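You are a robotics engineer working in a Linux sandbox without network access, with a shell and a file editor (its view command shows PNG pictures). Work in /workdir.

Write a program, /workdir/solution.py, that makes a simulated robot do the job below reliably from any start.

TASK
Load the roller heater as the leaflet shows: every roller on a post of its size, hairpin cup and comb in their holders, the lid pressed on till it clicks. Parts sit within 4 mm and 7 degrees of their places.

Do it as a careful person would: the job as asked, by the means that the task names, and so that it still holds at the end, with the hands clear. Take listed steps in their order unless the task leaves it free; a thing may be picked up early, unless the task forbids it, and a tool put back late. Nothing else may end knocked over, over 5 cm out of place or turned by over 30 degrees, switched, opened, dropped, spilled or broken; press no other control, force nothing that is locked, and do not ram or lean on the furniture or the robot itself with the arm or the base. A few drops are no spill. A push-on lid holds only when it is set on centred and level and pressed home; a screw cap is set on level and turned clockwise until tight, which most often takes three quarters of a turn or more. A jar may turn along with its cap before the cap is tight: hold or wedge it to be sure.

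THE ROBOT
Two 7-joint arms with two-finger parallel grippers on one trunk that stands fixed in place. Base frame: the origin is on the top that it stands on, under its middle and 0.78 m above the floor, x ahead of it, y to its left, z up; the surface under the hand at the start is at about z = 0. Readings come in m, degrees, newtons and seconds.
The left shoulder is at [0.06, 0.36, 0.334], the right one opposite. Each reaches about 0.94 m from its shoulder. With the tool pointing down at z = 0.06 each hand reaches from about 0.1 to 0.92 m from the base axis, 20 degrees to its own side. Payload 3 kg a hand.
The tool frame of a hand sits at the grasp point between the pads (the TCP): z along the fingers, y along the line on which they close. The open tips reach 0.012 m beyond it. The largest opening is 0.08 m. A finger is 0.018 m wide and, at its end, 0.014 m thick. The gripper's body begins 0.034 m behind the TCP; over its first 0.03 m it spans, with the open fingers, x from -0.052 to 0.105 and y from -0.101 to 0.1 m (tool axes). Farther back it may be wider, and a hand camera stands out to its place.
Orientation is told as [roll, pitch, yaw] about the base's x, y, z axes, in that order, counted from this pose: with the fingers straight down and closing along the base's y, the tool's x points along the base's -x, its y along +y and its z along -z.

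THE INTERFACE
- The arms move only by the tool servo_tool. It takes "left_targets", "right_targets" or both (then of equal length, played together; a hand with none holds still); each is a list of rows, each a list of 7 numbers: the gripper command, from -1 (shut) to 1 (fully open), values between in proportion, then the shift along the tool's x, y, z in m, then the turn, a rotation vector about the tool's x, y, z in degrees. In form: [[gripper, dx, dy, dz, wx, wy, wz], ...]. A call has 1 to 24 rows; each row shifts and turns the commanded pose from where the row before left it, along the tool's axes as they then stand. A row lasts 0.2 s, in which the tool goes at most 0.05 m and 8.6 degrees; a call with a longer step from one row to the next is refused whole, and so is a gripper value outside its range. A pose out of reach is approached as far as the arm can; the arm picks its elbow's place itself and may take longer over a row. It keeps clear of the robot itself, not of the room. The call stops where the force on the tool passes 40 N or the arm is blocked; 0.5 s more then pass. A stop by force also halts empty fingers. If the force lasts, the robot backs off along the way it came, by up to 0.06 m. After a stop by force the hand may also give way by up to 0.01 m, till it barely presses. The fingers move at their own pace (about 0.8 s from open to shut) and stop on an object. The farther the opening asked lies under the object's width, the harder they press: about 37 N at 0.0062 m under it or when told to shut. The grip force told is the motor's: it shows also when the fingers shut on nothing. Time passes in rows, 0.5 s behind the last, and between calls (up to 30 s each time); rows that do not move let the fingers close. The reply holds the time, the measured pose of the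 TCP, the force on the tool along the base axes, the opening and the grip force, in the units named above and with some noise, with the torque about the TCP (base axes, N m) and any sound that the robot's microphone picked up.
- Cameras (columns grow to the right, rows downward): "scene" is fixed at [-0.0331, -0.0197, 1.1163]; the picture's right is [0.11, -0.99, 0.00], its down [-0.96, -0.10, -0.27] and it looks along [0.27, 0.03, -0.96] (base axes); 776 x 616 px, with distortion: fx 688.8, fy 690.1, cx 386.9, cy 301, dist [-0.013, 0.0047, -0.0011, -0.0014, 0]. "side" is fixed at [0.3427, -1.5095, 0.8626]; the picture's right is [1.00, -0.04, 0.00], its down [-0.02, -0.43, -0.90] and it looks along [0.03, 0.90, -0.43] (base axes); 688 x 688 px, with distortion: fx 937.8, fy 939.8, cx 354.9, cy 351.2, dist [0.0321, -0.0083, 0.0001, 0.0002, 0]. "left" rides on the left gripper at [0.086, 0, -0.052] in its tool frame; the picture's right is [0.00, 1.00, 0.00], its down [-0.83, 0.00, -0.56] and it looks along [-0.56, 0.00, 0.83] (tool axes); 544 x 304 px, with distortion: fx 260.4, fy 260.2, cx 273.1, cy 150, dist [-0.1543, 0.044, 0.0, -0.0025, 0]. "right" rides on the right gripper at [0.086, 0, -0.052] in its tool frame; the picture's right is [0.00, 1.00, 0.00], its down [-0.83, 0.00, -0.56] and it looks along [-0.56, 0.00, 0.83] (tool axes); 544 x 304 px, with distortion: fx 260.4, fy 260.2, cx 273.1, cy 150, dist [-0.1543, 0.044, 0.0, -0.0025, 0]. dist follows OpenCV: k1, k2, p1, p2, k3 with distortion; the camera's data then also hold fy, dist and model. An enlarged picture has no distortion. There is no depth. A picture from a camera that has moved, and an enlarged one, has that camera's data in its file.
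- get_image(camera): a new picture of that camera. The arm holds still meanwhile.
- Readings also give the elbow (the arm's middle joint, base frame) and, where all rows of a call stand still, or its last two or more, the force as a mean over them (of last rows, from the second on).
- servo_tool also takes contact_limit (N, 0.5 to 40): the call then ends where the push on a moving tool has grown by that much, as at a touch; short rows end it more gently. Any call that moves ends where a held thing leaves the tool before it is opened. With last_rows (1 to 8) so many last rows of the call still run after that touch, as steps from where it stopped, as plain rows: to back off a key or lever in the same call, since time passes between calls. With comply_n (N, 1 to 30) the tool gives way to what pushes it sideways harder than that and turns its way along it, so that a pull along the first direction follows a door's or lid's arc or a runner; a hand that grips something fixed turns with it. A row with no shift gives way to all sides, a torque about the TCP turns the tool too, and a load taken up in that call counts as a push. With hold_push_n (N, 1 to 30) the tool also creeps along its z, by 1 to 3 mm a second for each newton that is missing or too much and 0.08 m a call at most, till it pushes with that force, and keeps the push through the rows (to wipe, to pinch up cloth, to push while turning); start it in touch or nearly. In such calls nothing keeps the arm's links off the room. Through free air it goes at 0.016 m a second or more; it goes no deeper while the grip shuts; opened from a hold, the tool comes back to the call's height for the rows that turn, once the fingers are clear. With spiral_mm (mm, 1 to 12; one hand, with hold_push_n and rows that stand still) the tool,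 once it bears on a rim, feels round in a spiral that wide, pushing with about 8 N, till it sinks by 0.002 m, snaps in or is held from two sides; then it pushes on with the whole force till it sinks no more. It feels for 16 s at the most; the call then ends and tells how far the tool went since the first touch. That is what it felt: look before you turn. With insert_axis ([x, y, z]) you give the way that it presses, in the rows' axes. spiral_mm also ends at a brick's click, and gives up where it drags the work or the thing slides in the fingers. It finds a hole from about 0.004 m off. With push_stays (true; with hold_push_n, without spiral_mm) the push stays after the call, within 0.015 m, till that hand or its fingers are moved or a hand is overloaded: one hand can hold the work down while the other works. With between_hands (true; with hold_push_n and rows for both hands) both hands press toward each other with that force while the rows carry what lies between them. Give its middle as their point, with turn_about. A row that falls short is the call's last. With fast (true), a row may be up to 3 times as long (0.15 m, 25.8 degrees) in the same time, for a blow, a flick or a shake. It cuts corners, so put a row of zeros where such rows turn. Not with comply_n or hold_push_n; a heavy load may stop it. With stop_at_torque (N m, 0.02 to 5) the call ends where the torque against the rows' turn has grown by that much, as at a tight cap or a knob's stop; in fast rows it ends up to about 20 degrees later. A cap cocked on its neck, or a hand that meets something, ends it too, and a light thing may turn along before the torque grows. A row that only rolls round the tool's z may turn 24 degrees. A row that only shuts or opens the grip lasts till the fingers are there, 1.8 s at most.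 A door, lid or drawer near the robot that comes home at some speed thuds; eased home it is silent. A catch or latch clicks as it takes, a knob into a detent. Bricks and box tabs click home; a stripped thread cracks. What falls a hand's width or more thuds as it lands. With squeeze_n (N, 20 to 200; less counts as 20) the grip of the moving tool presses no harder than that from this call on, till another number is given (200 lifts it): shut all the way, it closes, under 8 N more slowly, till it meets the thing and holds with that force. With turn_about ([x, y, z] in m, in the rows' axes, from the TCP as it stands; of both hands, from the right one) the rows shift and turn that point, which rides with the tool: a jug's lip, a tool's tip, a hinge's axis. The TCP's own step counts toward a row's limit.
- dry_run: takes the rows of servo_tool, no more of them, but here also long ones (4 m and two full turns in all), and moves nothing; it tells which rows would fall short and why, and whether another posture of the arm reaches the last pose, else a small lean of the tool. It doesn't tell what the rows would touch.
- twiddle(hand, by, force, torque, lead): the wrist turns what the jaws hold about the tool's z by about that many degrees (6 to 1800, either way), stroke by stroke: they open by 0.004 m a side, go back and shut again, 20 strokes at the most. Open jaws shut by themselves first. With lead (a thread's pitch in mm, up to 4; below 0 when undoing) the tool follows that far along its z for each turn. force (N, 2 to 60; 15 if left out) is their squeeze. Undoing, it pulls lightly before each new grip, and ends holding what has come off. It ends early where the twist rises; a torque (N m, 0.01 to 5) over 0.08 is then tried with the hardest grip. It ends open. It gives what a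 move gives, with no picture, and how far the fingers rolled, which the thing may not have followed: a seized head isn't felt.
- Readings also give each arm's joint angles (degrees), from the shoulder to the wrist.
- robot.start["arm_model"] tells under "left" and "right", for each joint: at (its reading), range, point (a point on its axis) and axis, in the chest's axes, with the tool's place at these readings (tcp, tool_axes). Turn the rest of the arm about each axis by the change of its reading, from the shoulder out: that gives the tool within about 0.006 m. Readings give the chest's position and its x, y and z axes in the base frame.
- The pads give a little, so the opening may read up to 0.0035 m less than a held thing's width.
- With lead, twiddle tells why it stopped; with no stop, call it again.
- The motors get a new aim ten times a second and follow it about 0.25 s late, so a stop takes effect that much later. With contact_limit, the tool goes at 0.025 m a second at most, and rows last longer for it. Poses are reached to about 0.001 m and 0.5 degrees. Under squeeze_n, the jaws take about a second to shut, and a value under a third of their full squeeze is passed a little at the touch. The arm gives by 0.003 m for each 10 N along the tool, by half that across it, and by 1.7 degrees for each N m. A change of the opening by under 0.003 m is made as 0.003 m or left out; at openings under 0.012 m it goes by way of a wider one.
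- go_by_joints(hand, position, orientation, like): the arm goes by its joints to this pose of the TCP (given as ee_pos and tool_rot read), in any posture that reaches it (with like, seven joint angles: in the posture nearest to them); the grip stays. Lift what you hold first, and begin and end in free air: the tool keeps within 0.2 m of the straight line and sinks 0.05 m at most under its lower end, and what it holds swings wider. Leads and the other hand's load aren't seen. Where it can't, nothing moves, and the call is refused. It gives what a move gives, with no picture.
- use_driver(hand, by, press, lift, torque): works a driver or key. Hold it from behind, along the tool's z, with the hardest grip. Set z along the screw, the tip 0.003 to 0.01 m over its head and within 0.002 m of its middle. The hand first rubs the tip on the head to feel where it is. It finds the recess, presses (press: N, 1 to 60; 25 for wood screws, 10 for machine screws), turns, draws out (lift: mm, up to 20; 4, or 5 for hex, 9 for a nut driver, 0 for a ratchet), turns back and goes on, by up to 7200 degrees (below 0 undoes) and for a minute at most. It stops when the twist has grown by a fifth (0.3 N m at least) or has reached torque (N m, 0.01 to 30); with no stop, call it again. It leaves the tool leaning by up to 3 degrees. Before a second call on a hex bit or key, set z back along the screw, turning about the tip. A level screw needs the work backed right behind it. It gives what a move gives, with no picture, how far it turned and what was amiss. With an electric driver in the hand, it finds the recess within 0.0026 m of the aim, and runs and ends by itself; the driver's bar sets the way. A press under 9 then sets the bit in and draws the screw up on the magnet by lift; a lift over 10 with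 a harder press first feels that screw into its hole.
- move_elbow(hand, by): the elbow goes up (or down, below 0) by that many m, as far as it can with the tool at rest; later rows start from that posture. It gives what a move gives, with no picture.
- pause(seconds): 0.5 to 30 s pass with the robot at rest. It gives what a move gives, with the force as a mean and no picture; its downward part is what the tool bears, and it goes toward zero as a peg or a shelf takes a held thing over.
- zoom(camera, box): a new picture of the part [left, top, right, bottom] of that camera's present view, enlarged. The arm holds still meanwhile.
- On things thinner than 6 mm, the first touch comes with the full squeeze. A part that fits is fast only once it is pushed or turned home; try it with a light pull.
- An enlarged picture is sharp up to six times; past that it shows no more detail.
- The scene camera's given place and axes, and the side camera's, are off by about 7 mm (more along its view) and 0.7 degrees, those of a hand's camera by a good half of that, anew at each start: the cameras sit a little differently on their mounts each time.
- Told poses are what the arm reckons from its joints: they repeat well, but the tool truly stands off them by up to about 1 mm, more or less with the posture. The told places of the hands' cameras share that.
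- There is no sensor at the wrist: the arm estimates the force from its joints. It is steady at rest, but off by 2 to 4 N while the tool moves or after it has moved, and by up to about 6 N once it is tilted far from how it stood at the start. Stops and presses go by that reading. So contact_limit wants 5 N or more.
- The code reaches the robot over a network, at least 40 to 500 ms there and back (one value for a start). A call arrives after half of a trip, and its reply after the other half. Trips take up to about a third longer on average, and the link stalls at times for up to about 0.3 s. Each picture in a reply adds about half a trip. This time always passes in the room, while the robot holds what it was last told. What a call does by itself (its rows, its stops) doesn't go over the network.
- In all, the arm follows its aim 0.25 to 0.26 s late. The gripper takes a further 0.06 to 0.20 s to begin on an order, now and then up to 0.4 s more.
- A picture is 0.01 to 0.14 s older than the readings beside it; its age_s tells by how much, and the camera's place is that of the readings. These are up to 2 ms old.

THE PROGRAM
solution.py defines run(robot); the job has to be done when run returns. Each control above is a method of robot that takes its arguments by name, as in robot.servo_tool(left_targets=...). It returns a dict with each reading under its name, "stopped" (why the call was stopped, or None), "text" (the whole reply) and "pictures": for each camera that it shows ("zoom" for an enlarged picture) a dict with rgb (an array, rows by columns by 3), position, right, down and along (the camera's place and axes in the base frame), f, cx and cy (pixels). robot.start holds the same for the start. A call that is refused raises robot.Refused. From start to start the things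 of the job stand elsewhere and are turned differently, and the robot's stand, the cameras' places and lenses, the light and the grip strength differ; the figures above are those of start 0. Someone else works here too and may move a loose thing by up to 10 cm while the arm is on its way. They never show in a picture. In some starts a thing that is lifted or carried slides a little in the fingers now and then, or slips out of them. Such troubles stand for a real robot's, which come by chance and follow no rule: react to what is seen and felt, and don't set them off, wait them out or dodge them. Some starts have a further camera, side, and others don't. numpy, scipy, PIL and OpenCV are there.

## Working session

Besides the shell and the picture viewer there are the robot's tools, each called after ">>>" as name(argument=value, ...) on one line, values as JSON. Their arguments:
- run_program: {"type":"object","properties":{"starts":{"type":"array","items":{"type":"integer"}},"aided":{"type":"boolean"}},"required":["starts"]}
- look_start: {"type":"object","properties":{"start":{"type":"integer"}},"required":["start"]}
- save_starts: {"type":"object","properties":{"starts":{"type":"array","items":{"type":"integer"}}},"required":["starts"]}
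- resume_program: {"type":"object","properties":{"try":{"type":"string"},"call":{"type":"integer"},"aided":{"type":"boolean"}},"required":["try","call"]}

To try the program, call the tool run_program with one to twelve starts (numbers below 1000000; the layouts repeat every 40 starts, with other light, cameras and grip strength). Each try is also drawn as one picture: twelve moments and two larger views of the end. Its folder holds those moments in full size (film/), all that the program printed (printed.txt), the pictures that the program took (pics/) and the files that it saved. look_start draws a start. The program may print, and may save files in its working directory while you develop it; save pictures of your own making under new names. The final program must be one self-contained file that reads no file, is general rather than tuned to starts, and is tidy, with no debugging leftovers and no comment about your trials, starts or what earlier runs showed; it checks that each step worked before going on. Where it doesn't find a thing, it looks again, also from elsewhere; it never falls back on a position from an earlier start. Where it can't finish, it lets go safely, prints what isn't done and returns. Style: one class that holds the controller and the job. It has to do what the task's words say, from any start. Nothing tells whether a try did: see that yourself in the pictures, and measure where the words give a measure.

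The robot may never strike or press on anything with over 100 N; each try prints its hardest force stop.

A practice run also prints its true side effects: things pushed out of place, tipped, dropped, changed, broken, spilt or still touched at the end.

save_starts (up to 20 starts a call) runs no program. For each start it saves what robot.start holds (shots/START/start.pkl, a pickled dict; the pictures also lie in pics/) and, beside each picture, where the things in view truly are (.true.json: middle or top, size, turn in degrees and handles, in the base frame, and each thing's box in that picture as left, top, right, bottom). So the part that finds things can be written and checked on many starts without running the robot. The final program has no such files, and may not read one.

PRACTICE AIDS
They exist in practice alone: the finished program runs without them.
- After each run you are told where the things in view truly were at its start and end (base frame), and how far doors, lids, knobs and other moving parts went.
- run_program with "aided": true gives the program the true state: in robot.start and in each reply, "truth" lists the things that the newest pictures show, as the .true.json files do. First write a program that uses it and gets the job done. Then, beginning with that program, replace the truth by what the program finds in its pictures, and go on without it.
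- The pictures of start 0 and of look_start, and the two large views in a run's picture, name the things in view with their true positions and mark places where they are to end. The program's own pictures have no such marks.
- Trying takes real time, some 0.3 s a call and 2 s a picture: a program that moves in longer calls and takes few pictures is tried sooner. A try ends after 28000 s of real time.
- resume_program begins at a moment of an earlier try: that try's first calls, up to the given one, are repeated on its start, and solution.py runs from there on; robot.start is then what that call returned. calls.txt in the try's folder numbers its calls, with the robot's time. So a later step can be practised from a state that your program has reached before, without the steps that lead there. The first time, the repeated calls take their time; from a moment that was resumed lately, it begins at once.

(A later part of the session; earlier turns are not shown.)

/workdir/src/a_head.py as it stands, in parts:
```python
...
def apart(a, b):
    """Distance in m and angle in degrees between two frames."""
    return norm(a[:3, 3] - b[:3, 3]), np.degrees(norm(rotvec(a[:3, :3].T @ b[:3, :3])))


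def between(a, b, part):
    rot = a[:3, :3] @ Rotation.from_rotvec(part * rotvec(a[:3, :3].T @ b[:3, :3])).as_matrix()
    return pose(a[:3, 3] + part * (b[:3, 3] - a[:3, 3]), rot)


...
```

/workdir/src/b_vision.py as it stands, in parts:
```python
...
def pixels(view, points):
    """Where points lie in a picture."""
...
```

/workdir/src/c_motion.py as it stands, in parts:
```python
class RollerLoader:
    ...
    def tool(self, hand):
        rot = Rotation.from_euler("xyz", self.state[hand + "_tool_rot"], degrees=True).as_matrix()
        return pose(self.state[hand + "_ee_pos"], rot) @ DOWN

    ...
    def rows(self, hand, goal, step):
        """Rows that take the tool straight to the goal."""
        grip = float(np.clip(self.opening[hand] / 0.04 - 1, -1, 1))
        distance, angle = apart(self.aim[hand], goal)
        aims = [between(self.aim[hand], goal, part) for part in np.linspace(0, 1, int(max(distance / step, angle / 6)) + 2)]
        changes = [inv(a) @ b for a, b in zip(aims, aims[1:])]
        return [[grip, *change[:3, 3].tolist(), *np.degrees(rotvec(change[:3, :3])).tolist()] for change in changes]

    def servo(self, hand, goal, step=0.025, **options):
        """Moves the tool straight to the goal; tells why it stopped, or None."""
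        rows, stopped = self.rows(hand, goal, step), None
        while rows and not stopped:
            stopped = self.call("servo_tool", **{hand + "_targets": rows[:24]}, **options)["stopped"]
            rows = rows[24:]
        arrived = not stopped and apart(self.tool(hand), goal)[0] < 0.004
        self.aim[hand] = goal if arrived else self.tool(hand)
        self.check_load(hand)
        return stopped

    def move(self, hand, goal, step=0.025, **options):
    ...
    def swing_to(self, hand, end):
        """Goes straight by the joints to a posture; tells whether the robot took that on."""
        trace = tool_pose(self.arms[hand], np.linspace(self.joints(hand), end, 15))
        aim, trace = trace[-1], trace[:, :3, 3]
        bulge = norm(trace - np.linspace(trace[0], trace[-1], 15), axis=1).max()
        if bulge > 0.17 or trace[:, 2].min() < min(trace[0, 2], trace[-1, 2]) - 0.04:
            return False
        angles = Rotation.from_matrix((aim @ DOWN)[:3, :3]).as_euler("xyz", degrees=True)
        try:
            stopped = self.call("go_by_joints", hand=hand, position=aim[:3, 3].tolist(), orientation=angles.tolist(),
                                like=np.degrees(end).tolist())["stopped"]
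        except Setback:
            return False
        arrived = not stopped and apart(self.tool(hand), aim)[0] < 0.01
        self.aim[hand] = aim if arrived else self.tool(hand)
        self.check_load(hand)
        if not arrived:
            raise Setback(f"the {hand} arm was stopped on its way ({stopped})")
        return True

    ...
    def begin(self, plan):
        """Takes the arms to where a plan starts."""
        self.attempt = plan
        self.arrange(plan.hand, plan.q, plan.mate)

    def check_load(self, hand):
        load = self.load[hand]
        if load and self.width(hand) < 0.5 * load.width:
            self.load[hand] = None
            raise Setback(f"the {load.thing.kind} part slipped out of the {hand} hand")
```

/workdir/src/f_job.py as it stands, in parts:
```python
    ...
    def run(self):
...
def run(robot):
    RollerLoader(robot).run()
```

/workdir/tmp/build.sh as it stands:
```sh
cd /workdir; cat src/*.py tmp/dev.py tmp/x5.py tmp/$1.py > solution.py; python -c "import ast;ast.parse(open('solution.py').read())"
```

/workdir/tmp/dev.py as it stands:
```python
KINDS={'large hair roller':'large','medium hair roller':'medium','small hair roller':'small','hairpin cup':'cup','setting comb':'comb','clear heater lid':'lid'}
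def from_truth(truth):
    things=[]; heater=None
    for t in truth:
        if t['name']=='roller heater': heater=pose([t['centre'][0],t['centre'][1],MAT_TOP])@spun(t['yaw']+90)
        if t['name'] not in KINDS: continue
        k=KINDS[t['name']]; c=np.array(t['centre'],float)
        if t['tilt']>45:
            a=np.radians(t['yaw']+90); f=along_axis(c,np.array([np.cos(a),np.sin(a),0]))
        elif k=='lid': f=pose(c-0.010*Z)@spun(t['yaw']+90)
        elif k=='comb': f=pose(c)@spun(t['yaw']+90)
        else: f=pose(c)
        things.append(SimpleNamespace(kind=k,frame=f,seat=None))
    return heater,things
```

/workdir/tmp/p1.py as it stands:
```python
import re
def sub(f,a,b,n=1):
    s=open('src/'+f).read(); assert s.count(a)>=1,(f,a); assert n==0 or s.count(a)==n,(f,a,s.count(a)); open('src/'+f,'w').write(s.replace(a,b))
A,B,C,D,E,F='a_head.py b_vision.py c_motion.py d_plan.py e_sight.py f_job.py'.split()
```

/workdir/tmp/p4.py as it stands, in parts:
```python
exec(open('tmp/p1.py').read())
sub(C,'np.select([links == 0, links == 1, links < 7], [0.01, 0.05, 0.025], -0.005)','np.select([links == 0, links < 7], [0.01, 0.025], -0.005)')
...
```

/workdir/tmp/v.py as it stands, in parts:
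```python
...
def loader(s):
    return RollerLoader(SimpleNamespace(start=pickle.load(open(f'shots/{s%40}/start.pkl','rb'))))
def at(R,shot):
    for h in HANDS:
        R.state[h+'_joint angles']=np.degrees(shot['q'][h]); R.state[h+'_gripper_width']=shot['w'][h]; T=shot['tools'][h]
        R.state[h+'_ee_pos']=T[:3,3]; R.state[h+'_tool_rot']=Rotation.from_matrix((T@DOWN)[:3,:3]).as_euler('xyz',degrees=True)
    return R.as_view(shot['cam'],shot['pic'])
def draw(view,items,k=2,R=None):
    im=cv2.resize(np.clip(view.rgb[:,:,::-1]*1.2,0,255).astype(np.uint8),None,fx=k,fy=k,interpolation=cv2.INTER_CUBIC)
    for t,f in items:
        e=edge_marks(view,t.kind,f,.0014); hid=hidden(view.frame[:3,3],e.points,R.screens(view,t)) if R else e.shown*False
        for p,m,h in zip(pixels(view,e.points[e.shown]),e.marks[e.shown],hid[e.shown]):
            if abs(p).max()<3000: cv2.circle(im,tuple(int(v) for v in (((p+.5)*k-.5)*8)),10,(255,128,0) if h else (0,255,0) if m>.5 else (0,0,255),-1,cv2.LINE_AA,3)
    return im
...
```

```bash
cd /workdir && export OMP_NUM_THREADS=1 && python - <<'E'
exec(open('tmp/p1.py').read())
sub(C,'''        rows, stopped = self.rows(hand, goal, step), None
''','''        begin, rows, stopped = self.aim[hand], self.rows(hand, goal, step), None
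''')
sub(C,'''        arrived = not stopped and apart(self.tool(hand), goal)[0] < 0.004
        self.aim[hand] = goal if arrived else self.tool(hand)
        self.check_load(hand)
        return stopped
''','''        if stopped:
            way, gone = (end[:3, 3] - begin[:3, 3] for end in (goal, self.tool(hand)))
            goal = between(begin, goal, np.clip(way @ gone / (way @ way + 1e-12), 0, 1))
        self.note_aim(hand, goal, 0.002 if stopped else 0.004)
        return stopped
''')
sub(C,'''    def servo(self, hand, goal''','''    def note_aim(self, hand, aim, play):
        """Keeps track of the commanded pose after a move, and checks that the load is still held."""
        distance, angle = apart(self.tool(hand), aim)
        self.aim[hand] = aim if distance < play and angle < 2.5 else self.tool(hand)
        self.check_load(hand)

    def servo(self, hand, goal''')
sub(C,'''        arrived = not stopped and apart(self.tool(hand), aim)[0] < 0.01
        self.aim[hand] = aim if arrived else self.tool(hand)
        self.check_load(hand)
        if not arrived:
''','''        self.note_aim(hand, aim, 0 if stopped else 0.01)
        if stopped or apart(self.tool(hand), aim)[0] > 0.01:
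''')
E
sh tmp/build.sh m_all
```

```text
(no output)
```

>>> run_program(starts=[124,50,51,74,40,65,49,43])

```text
start 124: the program ran to its end; ended at 672 s after 406 calls; force stops 0; side effects: none; picture: runs/019_start124/film.png
truly, at the start (base frame, m): roller heater middle [0.283, 0.048, 0.052], turned -90.0 degrees; large hair roller middle [0.199, -0.291, 0.04], turned -90.0 degrees; large hair roller middle [0.27, -0.147, 0.04], turned -90.0 degrees; large hair roller middle [0.342, -0.219, 0.04], turned -90.0 degrees; large hair roller middle [0.414, -0.147, 0.04], turned -90.0 degrees; medium hair roller middle [0.198, -0.147, 0.04], turned -90.0 degrees; medium hair roller middle [0.312, -0.381, 0.04], turned -98.0 degrees; medium hair roller middle [0.414, -0.219, 0.04], turned -90.0 degrees; small hair roller middle [0.198, -0.219, 0.04], turned -90.0 degrees; small hair roller middle [0.27, -0.219, 0.04], turned -90.0 degrees; small hair roller middle [0.252, -0.381, 0.04], turned -47.0 degrees; hairpin cup middle [0.343, -0.291, 0.032], turned -90.0 degrees; setting comb middle [0.198, 0.328, 0.029], turned -90.0 degrees; clear heater lid middle [0.343, 0.35, 0.062], turned -90.0 degrees; leaflet middle [0.61, 0.04, 0.133], turned -90.0 degrees; iron heat dial middle [0.445, -0.485, 0.085], turned to 0.0 degrees (shut 0.0, open 270.0)
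truly, at the end (base frame, m): roller heater middle [0.283, 0.048, 0.052], turned -90.0 degrees; large hair roller middle [0.356, 0.08, 0.081], turned 0.0 degrees; large hair roller middle [0.356, 0.142, 0.081], turned 15.0 degrees; large hair roller middle [0.356, 0.018, 0.081], turned -71.0 degrees; large hair roller middle [0.356, -0.044, 0.081], turned -105.0 degrees; medium hair roller middle [0.302, 0.141, 0.081], turned 0.0 degrees; medium hair roller middle [0.302, 0.027, 0.081], turned -23.0 degrees; medium hair roller middle [0.302, 0.084, 0.081], turned 45.0 degrees; small hair roller middle [0.25, 0.084, 0.081], turned -15.0 degrees; small hair roller middle [0.25, 0.027, 0.081], turned -15.0 degrees; small hair roller middle [0.25, 0.141, 0.081], turned -77.0 degrees; hairpin cup middle [0.276, -0.037, 0.073], turned -122.0 degrees; setting comb middle [0.198, 0.093, 0.063], turned 90.0 degrees; clear heater lid middle [0.305, 0.048, 0.096], turned -90.0 degrees; case lid middle [0.589, -0.85, 0.282], turned to 102.0 degrees (shut 0.0, open 102.0)
truly, parts that move: iron heat dial turns from 0 (shut) to 270 (open) degrees: 0 at the start, 0 to 0 on the way, 0 at the end; case lid turns from 0 (shut) to 102 (open) degrees: 102 at the start, 102 to 102 on the way, 102 at the end
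Setback: the large part slipped out of the left hand
The heater is loaded and its lid has clicked.

start 50: the program ran to its end; ended at 872 s after 502 calls; force stops 0; side effects: none; picture: runs/019_start50/film.png
truly, at the start (base frame, m): roller heater middle [0.345, 0.09, 0.052], turned -90.0 degrees; large hair roller middle [0.26, -0.249, 0.04], turned -90.0 degrees; large hair roller middle [0.168, -0.19, 0.02], turned 100.0 degrees; large hair roller middle [0.404, -0.177, 0.04], turned -90.0 degrees; large hair roller middle [0.476, -0.105, 0.04], turned -90.0 degrees; medium hair roller middle [0.26, -0.105, 0.04], turned -90.0 degrees; medium hair roller middle [0.168, -0.268, 0.016], turned 79.0 degrees; medium hair roller middle [0.476, -0.177, 0.04], turned -90.0 degrees; small hair roller middle [0.26, -0.177, 0.04], turned -90.0 degrees; small hair roller middle [0.196, 0.034, 0.031], turned -109.0 degrees; small hair roller middle [0.404, -0.105, 0.04], turned -90.0 degrees; hairpin cup middle [0.404, -0.249, 0.032], turned -90.0 degrees; setting comb middle [0.26, 0.37, 0.029], turned -90.0 degrees; clear heater lid middle [0.405, 0.392, 0.062], turned -90.0 degrees; leaflet middle [0.66, 0.09, 0.133], turned -90.0 degrees; green felt board middle [0.375, 0.09, 0.011], turned -90.0 degrees
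truly, at the end (base frame, m): roller heater middle [0.345, 0.09, 0.052], turned -90.0 degrees; large hair roller middle [0.417, 0.122, 0.081], turned -45.0 degrees; large hair roller middle [0.417, -0.003, 0.081], turned 98.0 degrees; large hair roller middle [0.418, 0.059, 0.081], turned -14.0 degrees; large hair roller middle [0.418, 0.184, 0.081], turned -90.0 degrees; medium hair roller middle [0.363, 0.184, 0.081], turned -132.0 degrees; medium hair roller middle [0.364, 0.07, 0.081], turned -117.0 degrees; medium hair roller middle [0.364, 0.127, 0.081], turned 45.0 degrees; small hair roller middle [0.312, 0.126, 0.081], turned -1.0 degrees; small hair roller middle [0.313, 0.184, 0.081], turned 116.0 degrees; small hair roller middle [0.312, 0.069, 0.081], turned -89.0 degrees; hairpin cup middle [0.338, 0.005, 0.073], turned -41.0 degrees; setting comb middle [0.26, 0.136, 0.063], turned -90.0 degrees; clear heater lid middle [0.367, 0.09, 0.096], turned -90.0 degrees; case lid middle [0.639, -0.8, 0.282], turned to 102.0 degrees (shut 0.0, open 102.0)
truly, parts that move: case lid turns from 0 (shut) to 102 (open) degrees: 102 at the start, 102 to 102 on the way, 102 at the end; iron heat dial turns from 0 (shut) to 270 (open) degrees: 0 at the start, 0 to 0 on the way, 0 at the end
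Setback: the medium part slipped out of the left hand
Not loaded: cup (1)

start 51: the program ran to its end; ended at 673 s after 469 calls; force stops 0; side effects: none; picture: runs/019_start51/film.png
truly, at the start (base frame, m): roller heater middle [0.345, 0.14, 0.052], turned -90.0 degrees; large hair roller middle [0.26, -0.199, 0.04], turned -90.0 degrees; large hair roller middle [0.332, -0.055, 0.04], turned -90.0 degrees; large hair roller middle [0.404, -0.127, 0.04], turned -90.0 degrees; large hair roller middle [0.476, -0.055, 0.04], turned -90.0 degrees; medium hair roller middle [0.173, 0.242, 0.016], turned -87.0 degrees; medium hair roller middle [0.332, -0.199, 0.04], turned -90.0 degrees; medium hair roller middle [0.173, -0.157, 0.016], turned -80.0 degrees; small hair roller middle [0.26, -0.127, 0.04], turned -90.0 degrees; small hair roller middle [0.332, -0.127, 0.04], turned -90.0 degrees; small hair roller middle [0.34, -0.286, 0.04], turned 64.0 degrees; hairpin cup middle [0.404, -0.199, 0.032], turned -90.0 degrees; setting comb middle [0.26, 0.42, 0.029], turned -90.0 degrees; clear heater lid middle [0.405, 0.442, 0.062], turned -90.0 degrees; iron plug middle [0.847, -0.38, 0.15], turned -90.0 degrees; leaflet middle [0.66, 0.14, 0.133], turned -90.0 degrees
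truly, at the end (base frame, m): roller heater middle [0.345, 0.14, 0.052], turned -90.0 degrees; large hair roller middle [0.417, 0.234, 0.081], turned 46.0 degrees; large hair roller middle [0.417, 0.172, 0.081], turned -75.0 degrees; large hair roller middle [0.417, 0.109, 0.081], turned -75.0 degrees; large hair roller middle [0.418, 0.047, 0.081], turned -45.0 degrees; medium hair roller middle [0.363, 0.119, 0.081], turned -105.0 degrees; medium hair roller middle [0.364, 0.233, 0.081], turned 15.0 degrees; medium hair roller middle [0.363, 0.177, 0.081], turned -164.0 degrees; small hair roller middle [0.312, 0.119, 0.081], turned -30.0 degrees; small hair roller middle [0.312, 0.232, 0.081], turned 0.0 degrees; small hair roller middle [0.312, 0.177, 0.081], turned -142.0 degrees; hairpin cup middle [0.337, 0.054, 0.073], turned -45.0 degrees; setting comb middle [0.259, 0.184, 0.063], turned -90.0 degrees; clear heater lid middle [0.367, 0.14, 0.096], turned 90.0 degrees; case lid middle [0.639, -0.75, 0.282], turned to 102.0 degrees (shut 0.0, open 102.0)
truly, parts that move: iron heat dial turns from 0 (shut) to 270 (open) degrees: 0 at the start, 0 to 0 on the way, 0 at the end; case lid turns from 0 (shut) to 102 (open) degrees: 102 at the start, 102 to 102 on the way, 102 at the end
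Setback: the small part slipped out of the left hand
The heater is loaded and its lid has clicked.

start 74: the program ran to its end; ended at 927 s after 547 calls; force stops 0; side effects: none; picture: runs/019_start74/film.png
truly, at the start (base frame, m): roller heater middle [0.348, 0.095, 0.052], turned -90.0 degrees; large hair roller middle [0.164, -0.192, 0.02], turned 90.0 degrees; large hair roller middle [0.166, -0.002, 0.02], turned 85.0 degrees; large hair roller middle [0.407, -0.172, 0.04], turned -90.0 degrees; large hair roller middle [0.479, -0.1, 0.04], turned -90.0 degrees; medium hair roller middle [0.263, -0.1, 0.04], turned -90.0 degrees; medium hair roller middle [0.182, -0.267, 0.016], turned 90.0 degrees; medium hair roller middle [0.412, -0.335, 0.04], turned -116.0 degrees; small hair roller middle [0.308, -0.34, 0.04], turned 119.0 degrees; small hair roller middle [0.335, -0.172, 0.04], turned -90.0 degrees; small hair roller middle [0.407, -0.1, 0.04], turned -90.0 degrees; hairpin cup middle [0.407, -0.244, 0.032], turned -90.0 degrees; setting comb middle [0.263, 0.375, 0.029], turned -90.0 degrees; clear heater lid middle [0.408, 0.397, 0.062], turned -90.0 degrees; iron heat dial middle [0.495, -0.435, 0.085], turned to 0.0 degrees (shut 0.0, open 270.0); leaflet middle [0.66, 0.09, 0.133], turned -90.0 degrees
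truly, at the end (base frame, m): roller heater middle [0.348, 0.095, 0.052], turned -90.0 degrees; large hair roller middle [0.419, 0.064, 0.081], turned 33.0 degrees; large hair roller middle [0.421, 0.126, 0.081], turned -135.0 degrees; large hair roller middle [0.42, 0.002, 0.081], turned -9.0 degrees; large hair roller middle [0.421, 0.188, 0.081], turned -60.0 degrees; medium hair roller middle [0.367, 0.188, 0.081], turned 0.0 degrees; medium hair roller middle [0.366, 0.074, 0.081], turned 108.0 degrees; medium hair roller middle [0.366, 0.131, 0.081], turned 153.0 degrees; small hair roller middle [0.315, 0.132, 0.081], turned -151.0 degrees; small hair roller middle [0.315, 0.075, 0.081], turned -30.0 degrees; small hair roller middle [0.315, 0.189, 0.081], turned -71.0 degrees; hairpin cup middle [0.34, 0.009, 0.073], turned -45.0 degrees; setting comb middle [0.262, 0.14, 0.063], turned -90.0 degrees; clear heater lid middle [0.37, 0.095, 0.096], turned 90.0 degrees; case lid middle [0.639, -0.8, 0.282], turned to 102.0 degrees (shut 0.0, open 102.0)
truly, parts that move: iron heat dial turns from 0 (shut) to 270 (open) degrees: 0 at the start, 0 to 0 on the way, 0 at the end; case lid turns from 0 (shut) to 102 (open) degrees: 102 at the start, 102 to 102 on the way, 102 at the end
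Setback: the right hand ended 7 mm from its goal (stopped in row 5 (right hand): the held thing left the tool; the commanded pose is now the measured one)
Setback: the large part is not as it was
Setback: the medium part slipped out of the left hand
Setback: the small part slipped out of the right hand
The heater is loaded and its lid has clicked.

start 40: the program ran to its end; ended at 876 s after 500 calls; force stops 0; side effects: hr large1 is still touched; picture: runs/019_start40/film.png
truly, at the start (base frame, m): roller heater middle [0.343, 0.102, 0.052], turned -89.0 degrees; large hair roller middle [0.265, -0.239, 0.04], turned -89.0 degrees; large hair roller middle [0.334, -0.093, 0.04], turned -89.0 degrees; large hair roller middle [0.407, -0.164, 0.04], turned -89.0 degrees; large hair roller middle [0.478, -0.091, 0.04], turned -89.0 degrees; medium hair roller middle [0.173, -0.178, 0.016], turned 92.0 degrees; medium hair roller middle [0.222, -0.328, 0.04], turned -114.0 degrees; medium hair roller middle [0.479, -0.162, 0.04], turned -89.0 degrees; small hair roller middle [0.174, -0.24, 0.012], turned -88.0 degrees; small hair roller middle [0.335, -0.165, 0.04], turned -89.0 degrees; small hair roller middle [0.406, -0.092, 0.04], turned -89.0 degrees; hairpin cup middle [0.409, -0.236, 0.032], turned -89.0 degrees; setting comb middle [0.252, 0.38, 0.029], turned -89.0 degrees; clear heater lid middle [0.397, 0.405, 0.062], turned -89.0 degrees; iron heat dial middle [0.495, -0.435, 0.085], turned to 0.0 degrees (shut 0.0, open 270.0); iron middle [0.48, -0.435, 0.082], turned 0.0 degrees
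truly, at the end (base frame, m): roller heater middle [0.343, 0.102, 0.052], turned -89.0 degrees; large hair roller middle [0.413, 0.196, 0.081], turned 47.0 degrees; large hair roller middle [0.368, 0.159, 0.216], turned 56.0 degrees; large hair roller middle [0.415, 0.072, 0.081], turned -72.0 degrees; large hair roller middle [0.415, 0.135, 0.081], turned -103.0 degrees; medium hair roller middle [0.362, 0.081, 0.081], turned -104.0 degrees; medium hair roller middle [0.358, 0.195, 0.081], turned -114.0 degrees; medium hair roller middle [0.36, 0.138, 0.081], turned 47.0 degrees; small hair roller middle [0.31, 0.08, 0.081], turned 173.0 degrees; small hair roller middle [0.308, 0.194, 0.081], turned -85.0 degrees; small hair roller middle [0.309, 0.137, 0.081], turned -72.0 degrees; hairpin cup middle [0.337, 0.015, 0.073], turned 2.0 degrees; setting comb middle [0.255, 0.15, 0.07], turned -89.0 degrees; clear heater lid middle [0.365, 0.102, 0.096], turned 91.0 degrees; green felt board middle [0.373, 0.102, 0.011], turned -89.0 degrees; leaflet middle [0.66, 0.09, 0.133], turned -90.0 degrees
truly, parts that move: iron heat dial turns from 0 (shut) to 270 (open) degrees: 0 at the start, 0 to 0 on the way, 0 at the end; case lid turns from 0 (shut) to 102 (open) degrees: 102 at the start, 102 to 102 on the way, 102 at the end; left hasp turns from 0 (shut) to 100 (open) degrees: 100 at the start, 100 to 100 on the way, 100 at the end
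Setback: the large part slipped out of the right hand
Setback: the small part slipped out of the left hand
  CAUGHT comb
Setback: no free place for the large part
Setback: no free place for the large part
Setback: no free place for the large part
Setback: no free place for the large part
Setback: no free place for the large part
Setback: no free place for the large part
Setback: no free place for the large part
Setback: no free place for the large part
Setback: no free place for the large part
Not loaded: large (1)

start 65: the program ran to its end; ended at 550 s after 381 calls; force stops 0; side effects: none; picture: runs/019_start65/film.png
truly, at the start (base frame, m): roller heater middle [0.345, 0.09, 0.052], turned -90.0 degrees; large hair roller middle [0.26, -0.249, 0.04], turned -90.0 degrees; large hair roller middle [0.332, -0.105, 0.04], turned -90.0 degrees; large hair roller middle [0.188, -0.308, 0.035], turned 93.0 degrees; large hair roller middle [0.476, -0.105, 0.04], turned -90.0 degrees; medium hair roller middle [0.26, -0.105, 0.04], turned -90.0 degrees; medium hair roller middle [0.332, -0.249, 0.04], turned -90.0 degrees; medium hair roller middle [0.476, -0.177, 0.04], turned -90.0 degrees; small hair roller middle [0.26, -0.177, 0.04], turned -90.0 degrees; small hair roller middle [0.195, -0.068, 0.031], turned 83.0 degrees; small hair roller middle [0.404, -0.105, 0.04], turned -90.0 degrees; hairpin cup middle [0.404, -0.249, 0.032], turned -90.0 degrees; setting comb middle [0.26, 0.37, 0.029], turned -90.0 degrees; clear heater lid middle [0.405, 0.392, 0.062], turned -90.0 degrees; leaflet middle [0.66, 0.09, 0.133], turned -90.0 degrees; iron heat dial middle [0.495, -0.435, 0.085], turned to 0.0 degrees (shut 0.0, open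 270.0)
truly, at the end (base frame, m): roller heater middle [0.345, 0.09, 0.052], turned -90.0 degrees; large hair roller middle [0.418, 0.182, 0.081], turned -75.0 degrees; large hair roller middle [0.418, 0.059, 0.081], turned -90.0 degrees; large hair roller middle [0.417, -0.003, 0.081], turned 17.0 degrees; large hair roller middle [0.418, 0.121, 0.081], turned -105.0 degrees; medium hair roller middle [0.363, 0.125, 0.081], turned -30.0 degrees; medium hair roller middle [0.364, 0.068, 0.081], turned -30.0 degrees; medium hair roller middle [0.364, 0.183, 0.081], turned 45.0 degrees; small hair roller middle [0.312, 0.126, 0.081], turned -16.0 degrees; small hair roller middle [0.312, 0.068, 0.081], turned 142.0 degrees; small hair roller middle [0.313, 0.182, 0.081], turned 15.0 degrees; hairpin cup middle [0.337, 0.004, 0.073], turned -44.0 degrees; setting comb middle [0.26, 0.135, 0.063], turned -90.0 degrees; clear heater lid middle [0.367, 0.09, 0.096], turned 90.0 degrees; case lid middle [0.639, -0.8, 0.282], turned to 102.0 degrees (shut 0.0, open 102.0)
truly, parts that move: iron heat dial turns from 0 (shut) to 270 (open) degrees: 0 at the start, 0 to 0 on the way, 0 at the end; case lid turns from 0 (shut) to 102 (open) degrees: 102 at the start, 102 to 102 on the way, 102 at the end; left hasp turns from 0 (shut) to 100 (open) degrees: 100 at the start, 100 to 100 on the way, 100 at the end
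  CAUGHT comb
  CAUGHT comb
The heater is loaded and its lid has clicked.

start 49: the program ran to its end; ended at 653 s after 432 calls; force stops 0; side effects: none; picture: runs/019_start49/film.png
truly, at the start (base frame, m): roller heater middle [0.345, 0.04, 0.052], turned -90.0 degrees; large hair roller middle [0.26, -0.397, 0.04], turned 30.0 degrees; large hair roller middle [0.332, -0.155, 0.04], turned -90.0 degrees; large hair roller middle [0.404, -0.227, 0.04], turned -90.0 degrees; large hair roller middle [0.476, -0.155, 0.04], turned -90.0 degrees; medium hair roller middle [0.163, -0.196, 0.016], turned -79.0 degrees; medium hair roller middle [0.332, -0.299, 0.04], turned -90.0 degrees; medium hair roller middle [0.476, -0.227, 0.04], turned -90.0 degrees; small hair roller middle [0.26, -0.227, 0.04], turned -90.0 degrees; small hair roller middle [0.163, -0.271, 0.012], turned 84.0 degrees; small hair roller middle [0.404, -0.155, 0.04], turned -90.0 degrees; hairpin cup middle [0.404, -0.299, 0.032], turned -90.0 degrees; setting comb middle [0.26, 0.32, 0.029], turned -90.0 degrees; clear heater lid middle [0.405, 0.342, 0.062], turned -90.0 degrees; iron heat dial middle [0.495, -0.485, 0.085], turned to 0.0 degrees (shut 0.0, open 270.0); iron middle [0.48, -0.485, 0.082], turned 0.0 degrees
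truly, at the end (base frame, m): roller heater middle [0.345, 0.04, 0.052], turned -90.0 degrees; large hair roller middle [0.418, 0.071, 0.081], turned 134.0 degrees; large hair roller middle [0.418, 0.133, 0.081], turned -90.0 degrees; large hair roller middle [0.418, 0.009, 0.081], turned -75.0 degrees; large hair roller middle [0.417, -0.052, 0.081], turned -47.0 degrees; medium hair roller middle [0.363, 0.019, 0.081], turned 158.0 degrees; medium hair roller middle [0.364, 0.133, 0.081], turned 0.0 degrees; medium hair roller middle [0.363, 0.076, 0.081], turned 45.0 degrees; small hair roller middle [0.313, 0.076, 0.081], turned -1.0 degrees; small hair roller middle [0.313, 0.019, 0.081], turned 136.0 degrees; small hair roller middle [0.313, 0.133, 0.081], turned -89.0 degrees; hairpin cup middle [0.337, -0.046, 0.073], turned -46.0 degrees; setting comb middle [0.26, 0.085, 0.063], turned -90.0 degrees; clear heater lid middle [0.367, 0.04, 0.096], turned -90.0 degrees; case lid middle [0.639, -0.85, 0.282], turned to 102.0 degrees (shut 0.0, open 102.0)
truly, parts that move: iron heat dial turns from 0 (shut) to 270 (open) degrees: 0 at the start, 0 to 0 on the way, 0 at the end; case lid turns from 0 (shut) to 102 (open) degrees: 102 at the start, 102 to 102 on the way, 102 at the end; left hasp turns from 0 (shut) to 100 (open) degrees: 100 at the start, 100 to 100 on the way, 100 at the end
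Setback: the small part is not as it was
Setback: the left hand met something on its way to the small part
The heater is loaded and its lid has clicked.

start 43: the program ran to its end; ended at 808 s after 468 calls; force stops 0; side effects: none; picture: runs/019_start43/film.png
truly, at the start (base frame, m): roller heater middle [0.342, 0.095, 0.052], turned -90.0 degrees; large hair roller middle [0.257, -0.244, 0.04], turned -90.0 degrees; large hair roller middle [0.329, -0.1, 0.04], turned -90.0 degrees; large hair roller middle [0.401, -0.172, 0.04], turned -90.0 degrees; large hair roller middle [0.473, -0.1, 0.04], turned -90.0 degrees; medium hair roller middle [0.172, -0.051, 0.016], turned 92.0 degrees; medium hair roller middle [0.229, -0.335, 0.04], turned 160.0 degrees; medium hair roller middle [0.473, -0.172, 0.04], turned -90.0 degrees; small hair roller middle [0.321, -0.342, 0.04], turned 57.0 degrees; small hair roller middle [0.176, -0.253, 0.012], turned -88.0 degrees; small hair roller middle [0.401, -0.1, 0.04], turned -90.0 degrees; hairpin cup middle [0.401, -0.244, 0.032], turned -90.0 degrees; setting comb middle [0.257, 0.375, 0.029], turned -90.0 degrees; clear heater lid middle [0.402, 0.397, 0.062], turned -90.0 degrees; iron heat dial middle [0.495, -0.435, 0.085], turned to 0.0 degrees (shut 0.0, open 270.0); leaflet middle [0.66, 0.09, 0.133], turned -90.0 degrees
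truly, at the end (base frame, m): roller heater middle [0.342, 0.095, 0.052], turned -90.0 degrees; large hair roller middle [0.414, 0.126, 0.081], turned -135.0 degrees; large hair roller middle [0.414, 0.188, 0.081], turned -75.0 degrees; large hair roller middle [0.414, 0.064, 0.081], turned -75.0 degrees; large hair roller middle [0.414, 0.002, 0.081], turned -75.0 degrees; medium hair roller middle [0.36, 0.074, 0.081], turned 56.0 degrees; medium hair roller middle [0.359, 0.187, 0.081], turned 146.0 degrees; medium hair roller middle [0.36, 0.131, 0.081], turned 147.0 degrees; small hair roller middle [0.309, 0.131, 0.081], turned 102.0 degrees; small hair roller middle [0.309, 0.074, 0.081], turned -93.0 degrees; small hair roller middle [0.309, 0.189, 0.081], turned -75.0 degrees; hairpin cup middle [0.334, 0.009, 0.073], turned -45.0 degrees; setting comb middle [0.256, 0.141, 0.063], turned -90.0 degrees; clear heater lid middle [0.364, 0.095, 0.096], turned 90.0 degrees; case lid middle [0.639, -0.8, 0.282], turned to 102.0 degrees (shut 0.0, open 102.0)
truly, parts that move: iron heat dial turns from 0 (shut) to 270 (open) degrees: 0 at the start, 0 to 0 on the way, 0 at the end; case lid turns from 0 (shut) to 102 (open) degrees: 102 at the start, 102 to 102 on the way, 102 at the end
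Setback: something near the large part has been moved
Setback: the medium part slipped out of the right hand
The heater is loaded and its lid has clicked.
```

```bash
cd /workdir; grep -vE "^  #" runs/019_start40/log.txt | grep -vE "SIGHT" | cut -c1-200 | awk '/SNAP/{printf "[%s]",$2; next} {print}' | head -120
```

```text
[0][5][6][7][8][9][10][11][12][13][14]CALIB 10 [0.3428 0.102  0.009 ] [ 0.0001 -0.0001  1.2157] mat [0.0301 0.0024 0.    ] {'scene': array([0.9606, 0.9932, 1.0462]), 'right': array([0.9864, 0.9915, 1.0221]), 'left': array([0.9875, 0.9948,
SURVEY shots 15 18 missing {} seated 0
TAKE large [ 0.3342 -0.0932  0.0402]  right 0.7 0.0175 
[19][20]Setback: the large part slipped out of the right hand
  GONE large [ 0.3338 -0.0935  0.0407] None 0.012499999999999999 err 
[25]  GONE large [ 0.3283 -0.058   0.029 ] None 0.3598005677449681 err 
[26][27][28]  GONE large [ 0.3276 -0.0675  0.029 ] None 0.45714285714285713 err 
[29][30]  GONE large [ 0.3433 -0.0752  0.029 ] None 0.311009889075921 err 
[31]  GONE large [ 0.333  -0.0769  0.029 ] None 0.4822095025549323 err 
[32][33][34][35][36][37][38][39]  GONE large [ 0.327  -0.0716  0.029 ] None 0.33850925328183046 err 
[40][41][42]SURVEY shots 21 42 missing {'large': 1} seated 0
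TAKE large [ 0.2651 -0.2386  0.0406]  left 1.2 0.036 
[43][44]SEAT left 0 0 0.7 0.0119
[45]  LOAD large slid [0. 0. 0.] 0.0 err  [0.94 0.96]
SURVEY shots 46 49 missing {'large': 1} seated 1
TAKE large [ 0.4776 -0.09    0.0408]  right 1.0 0.0174 
[50][51]SEAT right 1 0 1.2 0.0119
[52]  LOAD large slid [0. 0. 0.] 0.0 err  [0.92 0.79]
SURVEY shots 53 56 missing {'large': 1} seated 2
TAKE large [ 0.4074 -0.1635  0.0407]  right 1.5 0.0125 
[57][58]SEAT right 2 0 1.7 0.0119
[59]  LOAD large slid [0. 0. 0.] 0.0 err  [0.93 0.79]
SURVEY shots 60 63 missing {'large': 1} seated 3
TAKE medium [ 0.2229 -0.3274  0.0408]  left 4.7 0.0472 
[64][65]SEAT left 0 0 2.8 0.0106
[66]  LOAD medium slid [-0.7 -0.   0.4] 2.5 err  [1. 1.]
SURVEY shots 67 70 missing {'large': 1} seated 4
TAKE medium [ 0.4794 -0.162   0.0399]  right 1.4 0.0448 
[71][72]SEAT right 1 0 1.7 0.0108
[73]  LOAD medium slid [0. 0. 0.] 0.0 err  [0.96 0.84]
SURVEY shots 74 77 missing {'large': 1} seated 5
[78]TAKE medium [ 0.1717 -0.1782  0.016 ] lying left 5.0 0.0104 
[79][80]MEET
[81][82]  LOAD medium slid [0. 0. 0.] 0.0 err  [0.86 1.  ]
SEAT right 2 0 2.1 0.0111
[83]  LOAD medium slid [-0.7 -0.   2.7] 1.0 err  [0.93 1.  ]
SURVEY shots 84 87 missing {'large': 1} seated 6
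TAKE small [ 0.3352 -0.1649  0.0415]  left 1.2 0.048 
[88][89]Setback: the small part slipped out of the left hand
SURVEY shots 90 93 missing {'large': 1} seated 6
TAKE small [ 0.3347 -0.1661  0.04  ]  right 1.4 0.0398 
[94][95]SEAT right 0 0 1.3 0.0101
[96]  LOAD small slid [0. 0. 0.] 0.0 err  [0.95 0.89]
SURVEY shots 97 100 missing {'large': 1} seated 7
TAKE small [ 0.4059 -0.0916  0.0405]  right 1.5 0.0246 
[101][102]SEAT right 1 0 1.7 0.0101
[103]  LOAD small slid [0. 0. 0.] 0.0 err  [0.97 0.87]
SURVEY shots 104 107 missing {'large': 1} seated 8
TAKE small [ 0.1731 -0.24    0.0125] lying left 5.3 0.0116 
[108][109]MEET
[110][111]  LOAD small slid [0. 0. 0.] 0.0 err  [0.95 1.  ]
SEAT right 2 0 2.2 0.0103
[112]  LOAD small slid [0. 0. 0.] 0.0 err  [0.96 1.  ]
SURVEY shots 113 116 missing {'large': 1} seated 9
TAKE cup [ 0.4091 -0.2355  0.0322]  right 0.8 0.0229 
[117][118]SEAT right 0 0 0.7 0.0115
[119]  LOAD cup slid [0. 0. 0.] 0.0 err  [0.88 0.71]
SURVEY shots 120 123 missing {'large': 1} seated 10
TAKE lid [0.3971 0.4061 0.0495]  left 11.8 0.0921 aside
[124][125]SETDOWN
SURVEY shots 126 129 missing {'large': 1} seated 10
TAKE comb [0.2516 0.3793 0.0289]  right 8.8 0.0119 
[130][131]SEAT right 0 0.006 4.8 0.006
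[132]  LOAD comb slid [0. 0. 0.] 0.0 err  [1.   0.35]
  CAUGHT comb
SURVEY shots 133 136 missing {'large': 1} seated 11
TAKE lid [0.4585 0.395  0.0512]  left 0.9 0.0331 
[137][138]SEAT left 0 0 0.7 0.0188
[139]  LOAD lid slid [-1.   0.   3.8] 0.0 err  [0.87 0.53]
SURVEY shots 140 143 missing {} seated 12
[144]TAKE large [ 0.3249 -0.1457  0.029 ] lying right 5.0 0.0153 
[145][146]MEET
[147][148]  LOAD large slid [0. 0. 0.] 0.0 err  [0.99 1.  ]
SETDOWN
Setback: no free place for the large part
SETDOWN
Setback: no free place for the large part
SETDOWN
Setback: no free place for the large part
SETDOWN
Setback: no free place for the large part
SETDOWN
Setback: no free place for the large part
SETDOWN
Setback: no free place for the large part
SETDOWN
Setback: no free place for the large part
SETDOWN
Setback: no free place for the large part
SETDOWN
Setback: no free place for the large part
Not loaded: large (1)
```

```bash
cd /workdir && grep -vE "^  #" runs/019_start50/log.txt | grep -vE "SIGHT" | cut -c1-200 | awk '/SNAP/{printf "[%s]",$2; next} {print}' | tail -32; grep -A28 "TAKE comb" runs/019_start40/log.txt | cut -c1-220
```

```text
TAKE small [ 0.2598 -0.1764  0.0401]  left 1.9 0.0466 
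[87][88]SEAT left 1 0 2.0 0.0101
[89]  LOAD small slid [0. 0. 0.] 0.0 err  [0.97 1.  ]
SURVEY shots 90 93 missing {} seated 9
TAKE small [ 0.4034 -0.1043  0.0411]  right 2.0 0.0218 
[94][95]SEAT right 2 0 2.2 0.0101
[96]  LOAD small slid [0. 0. 0.] 0.0 err  [0.96 0.89]
SURVEY shots 97 100 missing {} seated 10
TAKE cup [ 0.4035 -0.2484  0.0327]  right 1.4 0.023 
[101][102]SEAT right 0 0 1.3 0.0089
[103]  LOAD cup slid [-0.  -0.  -1.2] 0.3 err  [0.92 0.65]
  GONE cup [0.337  0.0046 0.0735] 0 0.492496858695299 err 
[108][109]SURVEY shots 104 109 missing {} seated 10
TAKE lid [0.4066 0.392  0.0493]  left 5.1 0.0916 aside
[110][111]SETDOWN
  GONE cup [0.3421 0.5028 0.032 ] None 0.0 err 
[116][117][118][119][120][121][122]  GONE cup [0.337  0.0046 0.0735] 0 0.4935533537582459 err 
[123][124]  GONE cup [0.337  0.0046 0.0735] 0 0.4935533537582459 err 
[125]  GONE cup [0.337  0.0046 0.0735] 0 0.4935533537582459 err 
[126]  GONE cup [0.337  0.0046 0.0735] 0 0.4935533537582459 err 
[127][128][129]  GONE cup [0.337  0.0046 0.0735] 0 0.4935533537582459 err 
[130]  GONE cup [0.4064 0.2535 0.032 ] None 0.0 err 
[131][132][133]SURVEY shots 112 133 missing {'cup': 1} seated 10
TAKE comb [0.2604 0.3698 0.029 ]  right 6.8 0.0297 
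[134][135]SEAT right 0 0.003 2.7 0.0067
[136]  LOAD comb slid [0. 0. 0.] 0.0 err  [0.94 0.62]
SURVEY shots 137 140 missing {'cup': 1} seated 11
TAKE lid [ 0.3123 -0.2189  0.0513]  left 0.7 0.0948 
[141][142]SEAT left 0 0 0.8 0.0192
[143]  LOAD lid slid [ 0.2  0.  -1. ] 0.3 err  [0.88 0.49]
SURVEY shots 144 147 missing {'cup': 1} seated 12
Not loaded: cup (1)
TAKE comb [0.2516 0.3793 0.0289]  right 8.8 0.0119 
  #417 servo r {} t=738.0 p=[0.3978, -0.5972, 0.5308] rot=[0.0, 0.0, 0.0] F=[-0.5, 0.6, -0.3] T=[0.05, -0.03, 0.09] w=0.0211 g=0.0 stop=None []
  SNAP 130 right take comb
  SIGHT comb moved [ 1.  -1.1 -0. ] err  [1. 1.]
  #423 servo r {} t=748.2 p=[0.259, 0.3267, 0.0859] rot=[8.1, -11.9, 89.4] F=[-0.5, -0.1, 0.5] T=[0.02, -0.05, 0.07] w=0.0211 g=0.0 stop=None []
  SNAP 131 right take comb
  SIGHT comb moved [ 0.1  0.  -0. ] err  [0.96 1.  ]
  #425 servo r {} t=749.7 p=[0.2589, 0.3266, 0.0707] rot=[8.1, -11.9, 89.4] F=[-1.5, 0.3, 0.4] T=[-0.02, -0.24, 0.09] w=0.0211 g=0.1 stop=None []
  #426 servo r {'contact_limit': 10} t=751.5 p=[0.2588, 0.3265, 0.0454] rot=[8.1, -11.9, 89.3] F=[-1.0, 0.7, -0.1] T=[0.01, -0.03, 0.04] w=0.0211 g=0.1 stop=None []
  #427 servo r {'squeeze_n': 40} t=752.6 p=[0.2578, 0.3264, 0.0455] rot=[8.3, -11.9, 89.4] F=[-4.0, 1.3, -0.4] T=[0.01, -0.03, 0.06] w=0.0045 g=27.0 stop=None []
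  #428 servo r {} t=754.4 p=[0.2588, 0.326, 0.1549] rot=[8.1, -11.8, 89.4] F=[-2.4, 0.6, -0.9] T=[0.04, -0.19, 0.04] w=0.0045 g=27.6 stop=None []
SEAT right 0 0.006 4.8 0.006
  SNAP 132 right seat comb
  LOAD comb slid [0. 0. 0.] 0.0 err  [1.   0.35]
  #431 servo r {} t=758.4 p=[0.257, 0.0933, 0.1708] rot=[0.0, -12.0, 91.4] F=[-2.7, 0.2, -0.9] T=[0.16, -0.23, 0.02] w=0.0045 g=26.9 stop=None []
  #432 servo r {'contact_limit': 7} t=761.9 p=[0.2567, 0.0931, 0.1015] rot=[0.0, -12.0, 91.4] F=[-1.9, -0.1, -1.3] T=[0.11, -0.19, 0.03] w=0.0045 g=27.4 stop=None []
  #433 servo r {'contact_limit': 7} t=763.7 p=[0.2571, 0.0929, 0.0894] rot=[0.0, -12.4, 91.5] F=[-0.3, 1.4, -0.9] T=[-0.07, 0.0, -0.01] w=0.0045 g=27.0 stop=stopped in row 4 (right hand): the force on the tool changed by
  #434 servo r {} t=764.7 p=[0.2568, 0.0927, 0.1018] rot=[0.0, -12.5, 91.5] F=[-1.0, 1.5, -0.5] T=[-0.08, 0.0, 0.01] w=0.0045 g=27.4 stop=None []
  CAUGHT comb
  #435 servo r {'contact_limit': 7} t=765.7 p=[0.2567, 0.0949, 0.102] rot=[0.0, -11.9, 91.5] F=[-2.2, 0.6, -1.0] T=[0.01, -0.21, 0.11] w=0.0045 g=26.7 stop=None []
  #436 servo r {'contact_limit': 7} t=767.3 p=[0.2568, 0.0956, 0.0874] rot=[-0.1, -12.5, 91.5] F=[-2.9, 1.7, 1.2] T=[0.32, -0.2, 0.13] w=0.0045 g=27.0 stop=None []
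  #437 servo r {} t=768.5 p=[0.2567, 0.0954, 0.0858] rot=[-0.1, -12.0, 91.0] F=[-2.3, 1.4, -0.7] T=[0.01, -0.17, 0.03] w=0.0115 g=0.1 stop=None []
  #438 servo r {} t=769.6 p=[0.2567, 0.095, 0.1358] rot=[-0.1, -12.0, 91.0] F=[-1.8, 1.8, -0.3] T=[-0.13, -0.16, 0.0] w=0.0115 g=0.0 stop=None []
SURVEY shots 133 136 missing {'large': 1} seated 11
TAKE lid [0.4585 0.395  0.0512]  left 0.9 0.0331 
  #446 servo l {} t=784.0 p=[0.3984, 0.5969, 0.5311] rot=[-0.1, 0.1, 0.2] F=[-0.1, 1.6, -0.8] T=[-0.37, -0.11, 0.18] w=0.0298 g=0.1 stop=None []
  SNAP 137 left take lid
  SIGHT lid moved [-0.3  1.   0.1] err  [0.99 0.74]
  #450 servo l {} t=790.0 p=[0.458, 0.3959, 0.1486] rot=[0.2, 0.1, 92.2] F=[-1.1, 0.2, 1.5] T=[-0.06, -0.06, 0.15] w=0.0298 g=0.1 stop=None []
```

```bash
cd /workdir && export OMP_NUM_THREADS=1 && cat > tmp/h5.py <<'E'
exec(open('tmp/v.py').read())
def load(run,i,n=4):
    R=loader(int(run.split('start')[1])); S=pickle.load(open(f'runs/{run}/shots.pkl','rb')); sh=S[i]
    R.mounts=sh['mounts']; R.whites=sh['whites']; R.heater,R.mat,R.things=sh['heater'],sh['mat'],[SimpleNamespace(**t) for t in sh['things']]
    return R,[at(R,x) for x in S[i:i+n]]
def crop(R,V,p,items=(),k=2,h=170):
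    v=min(V,key=lambda v:norm(pixels(v,p)-np.array(v.rgb.shape[1::-1])/2)); im=np.pad(draw(v,items,k,R),((400,400),(400,400),(0,0))); c=(pixels(v,p)*k).astype(int)+400
    return im[c[1]-h:c[1]+h,c[0]-h:c[0]+h]
def sheet(out,n):
    while len(out)%n: out.append(out[0]*0)
    cv2.imwrite('tmp/m0.png',np.vstack([np.hstack(out[i:i+n]) for i in range(0,len(out),n)]))
if __name__=='__main__':
    out=[]
    for i in (21,46,60,90,113,133,140):
        R,V=load('019_start40',i); out.append(crop(R,V,np.array([.33,-.11,.03]),k=1))
    R,V=load('019_start50',104); t=[t for t in R.things if t.kind=='cup'][0]; out.append(crop(R,V,t.frame[:3,3],[(t,t.frame)],3))
    sheet(out,4)
E
python tmp/h5.py
```

```text
(no output)
```

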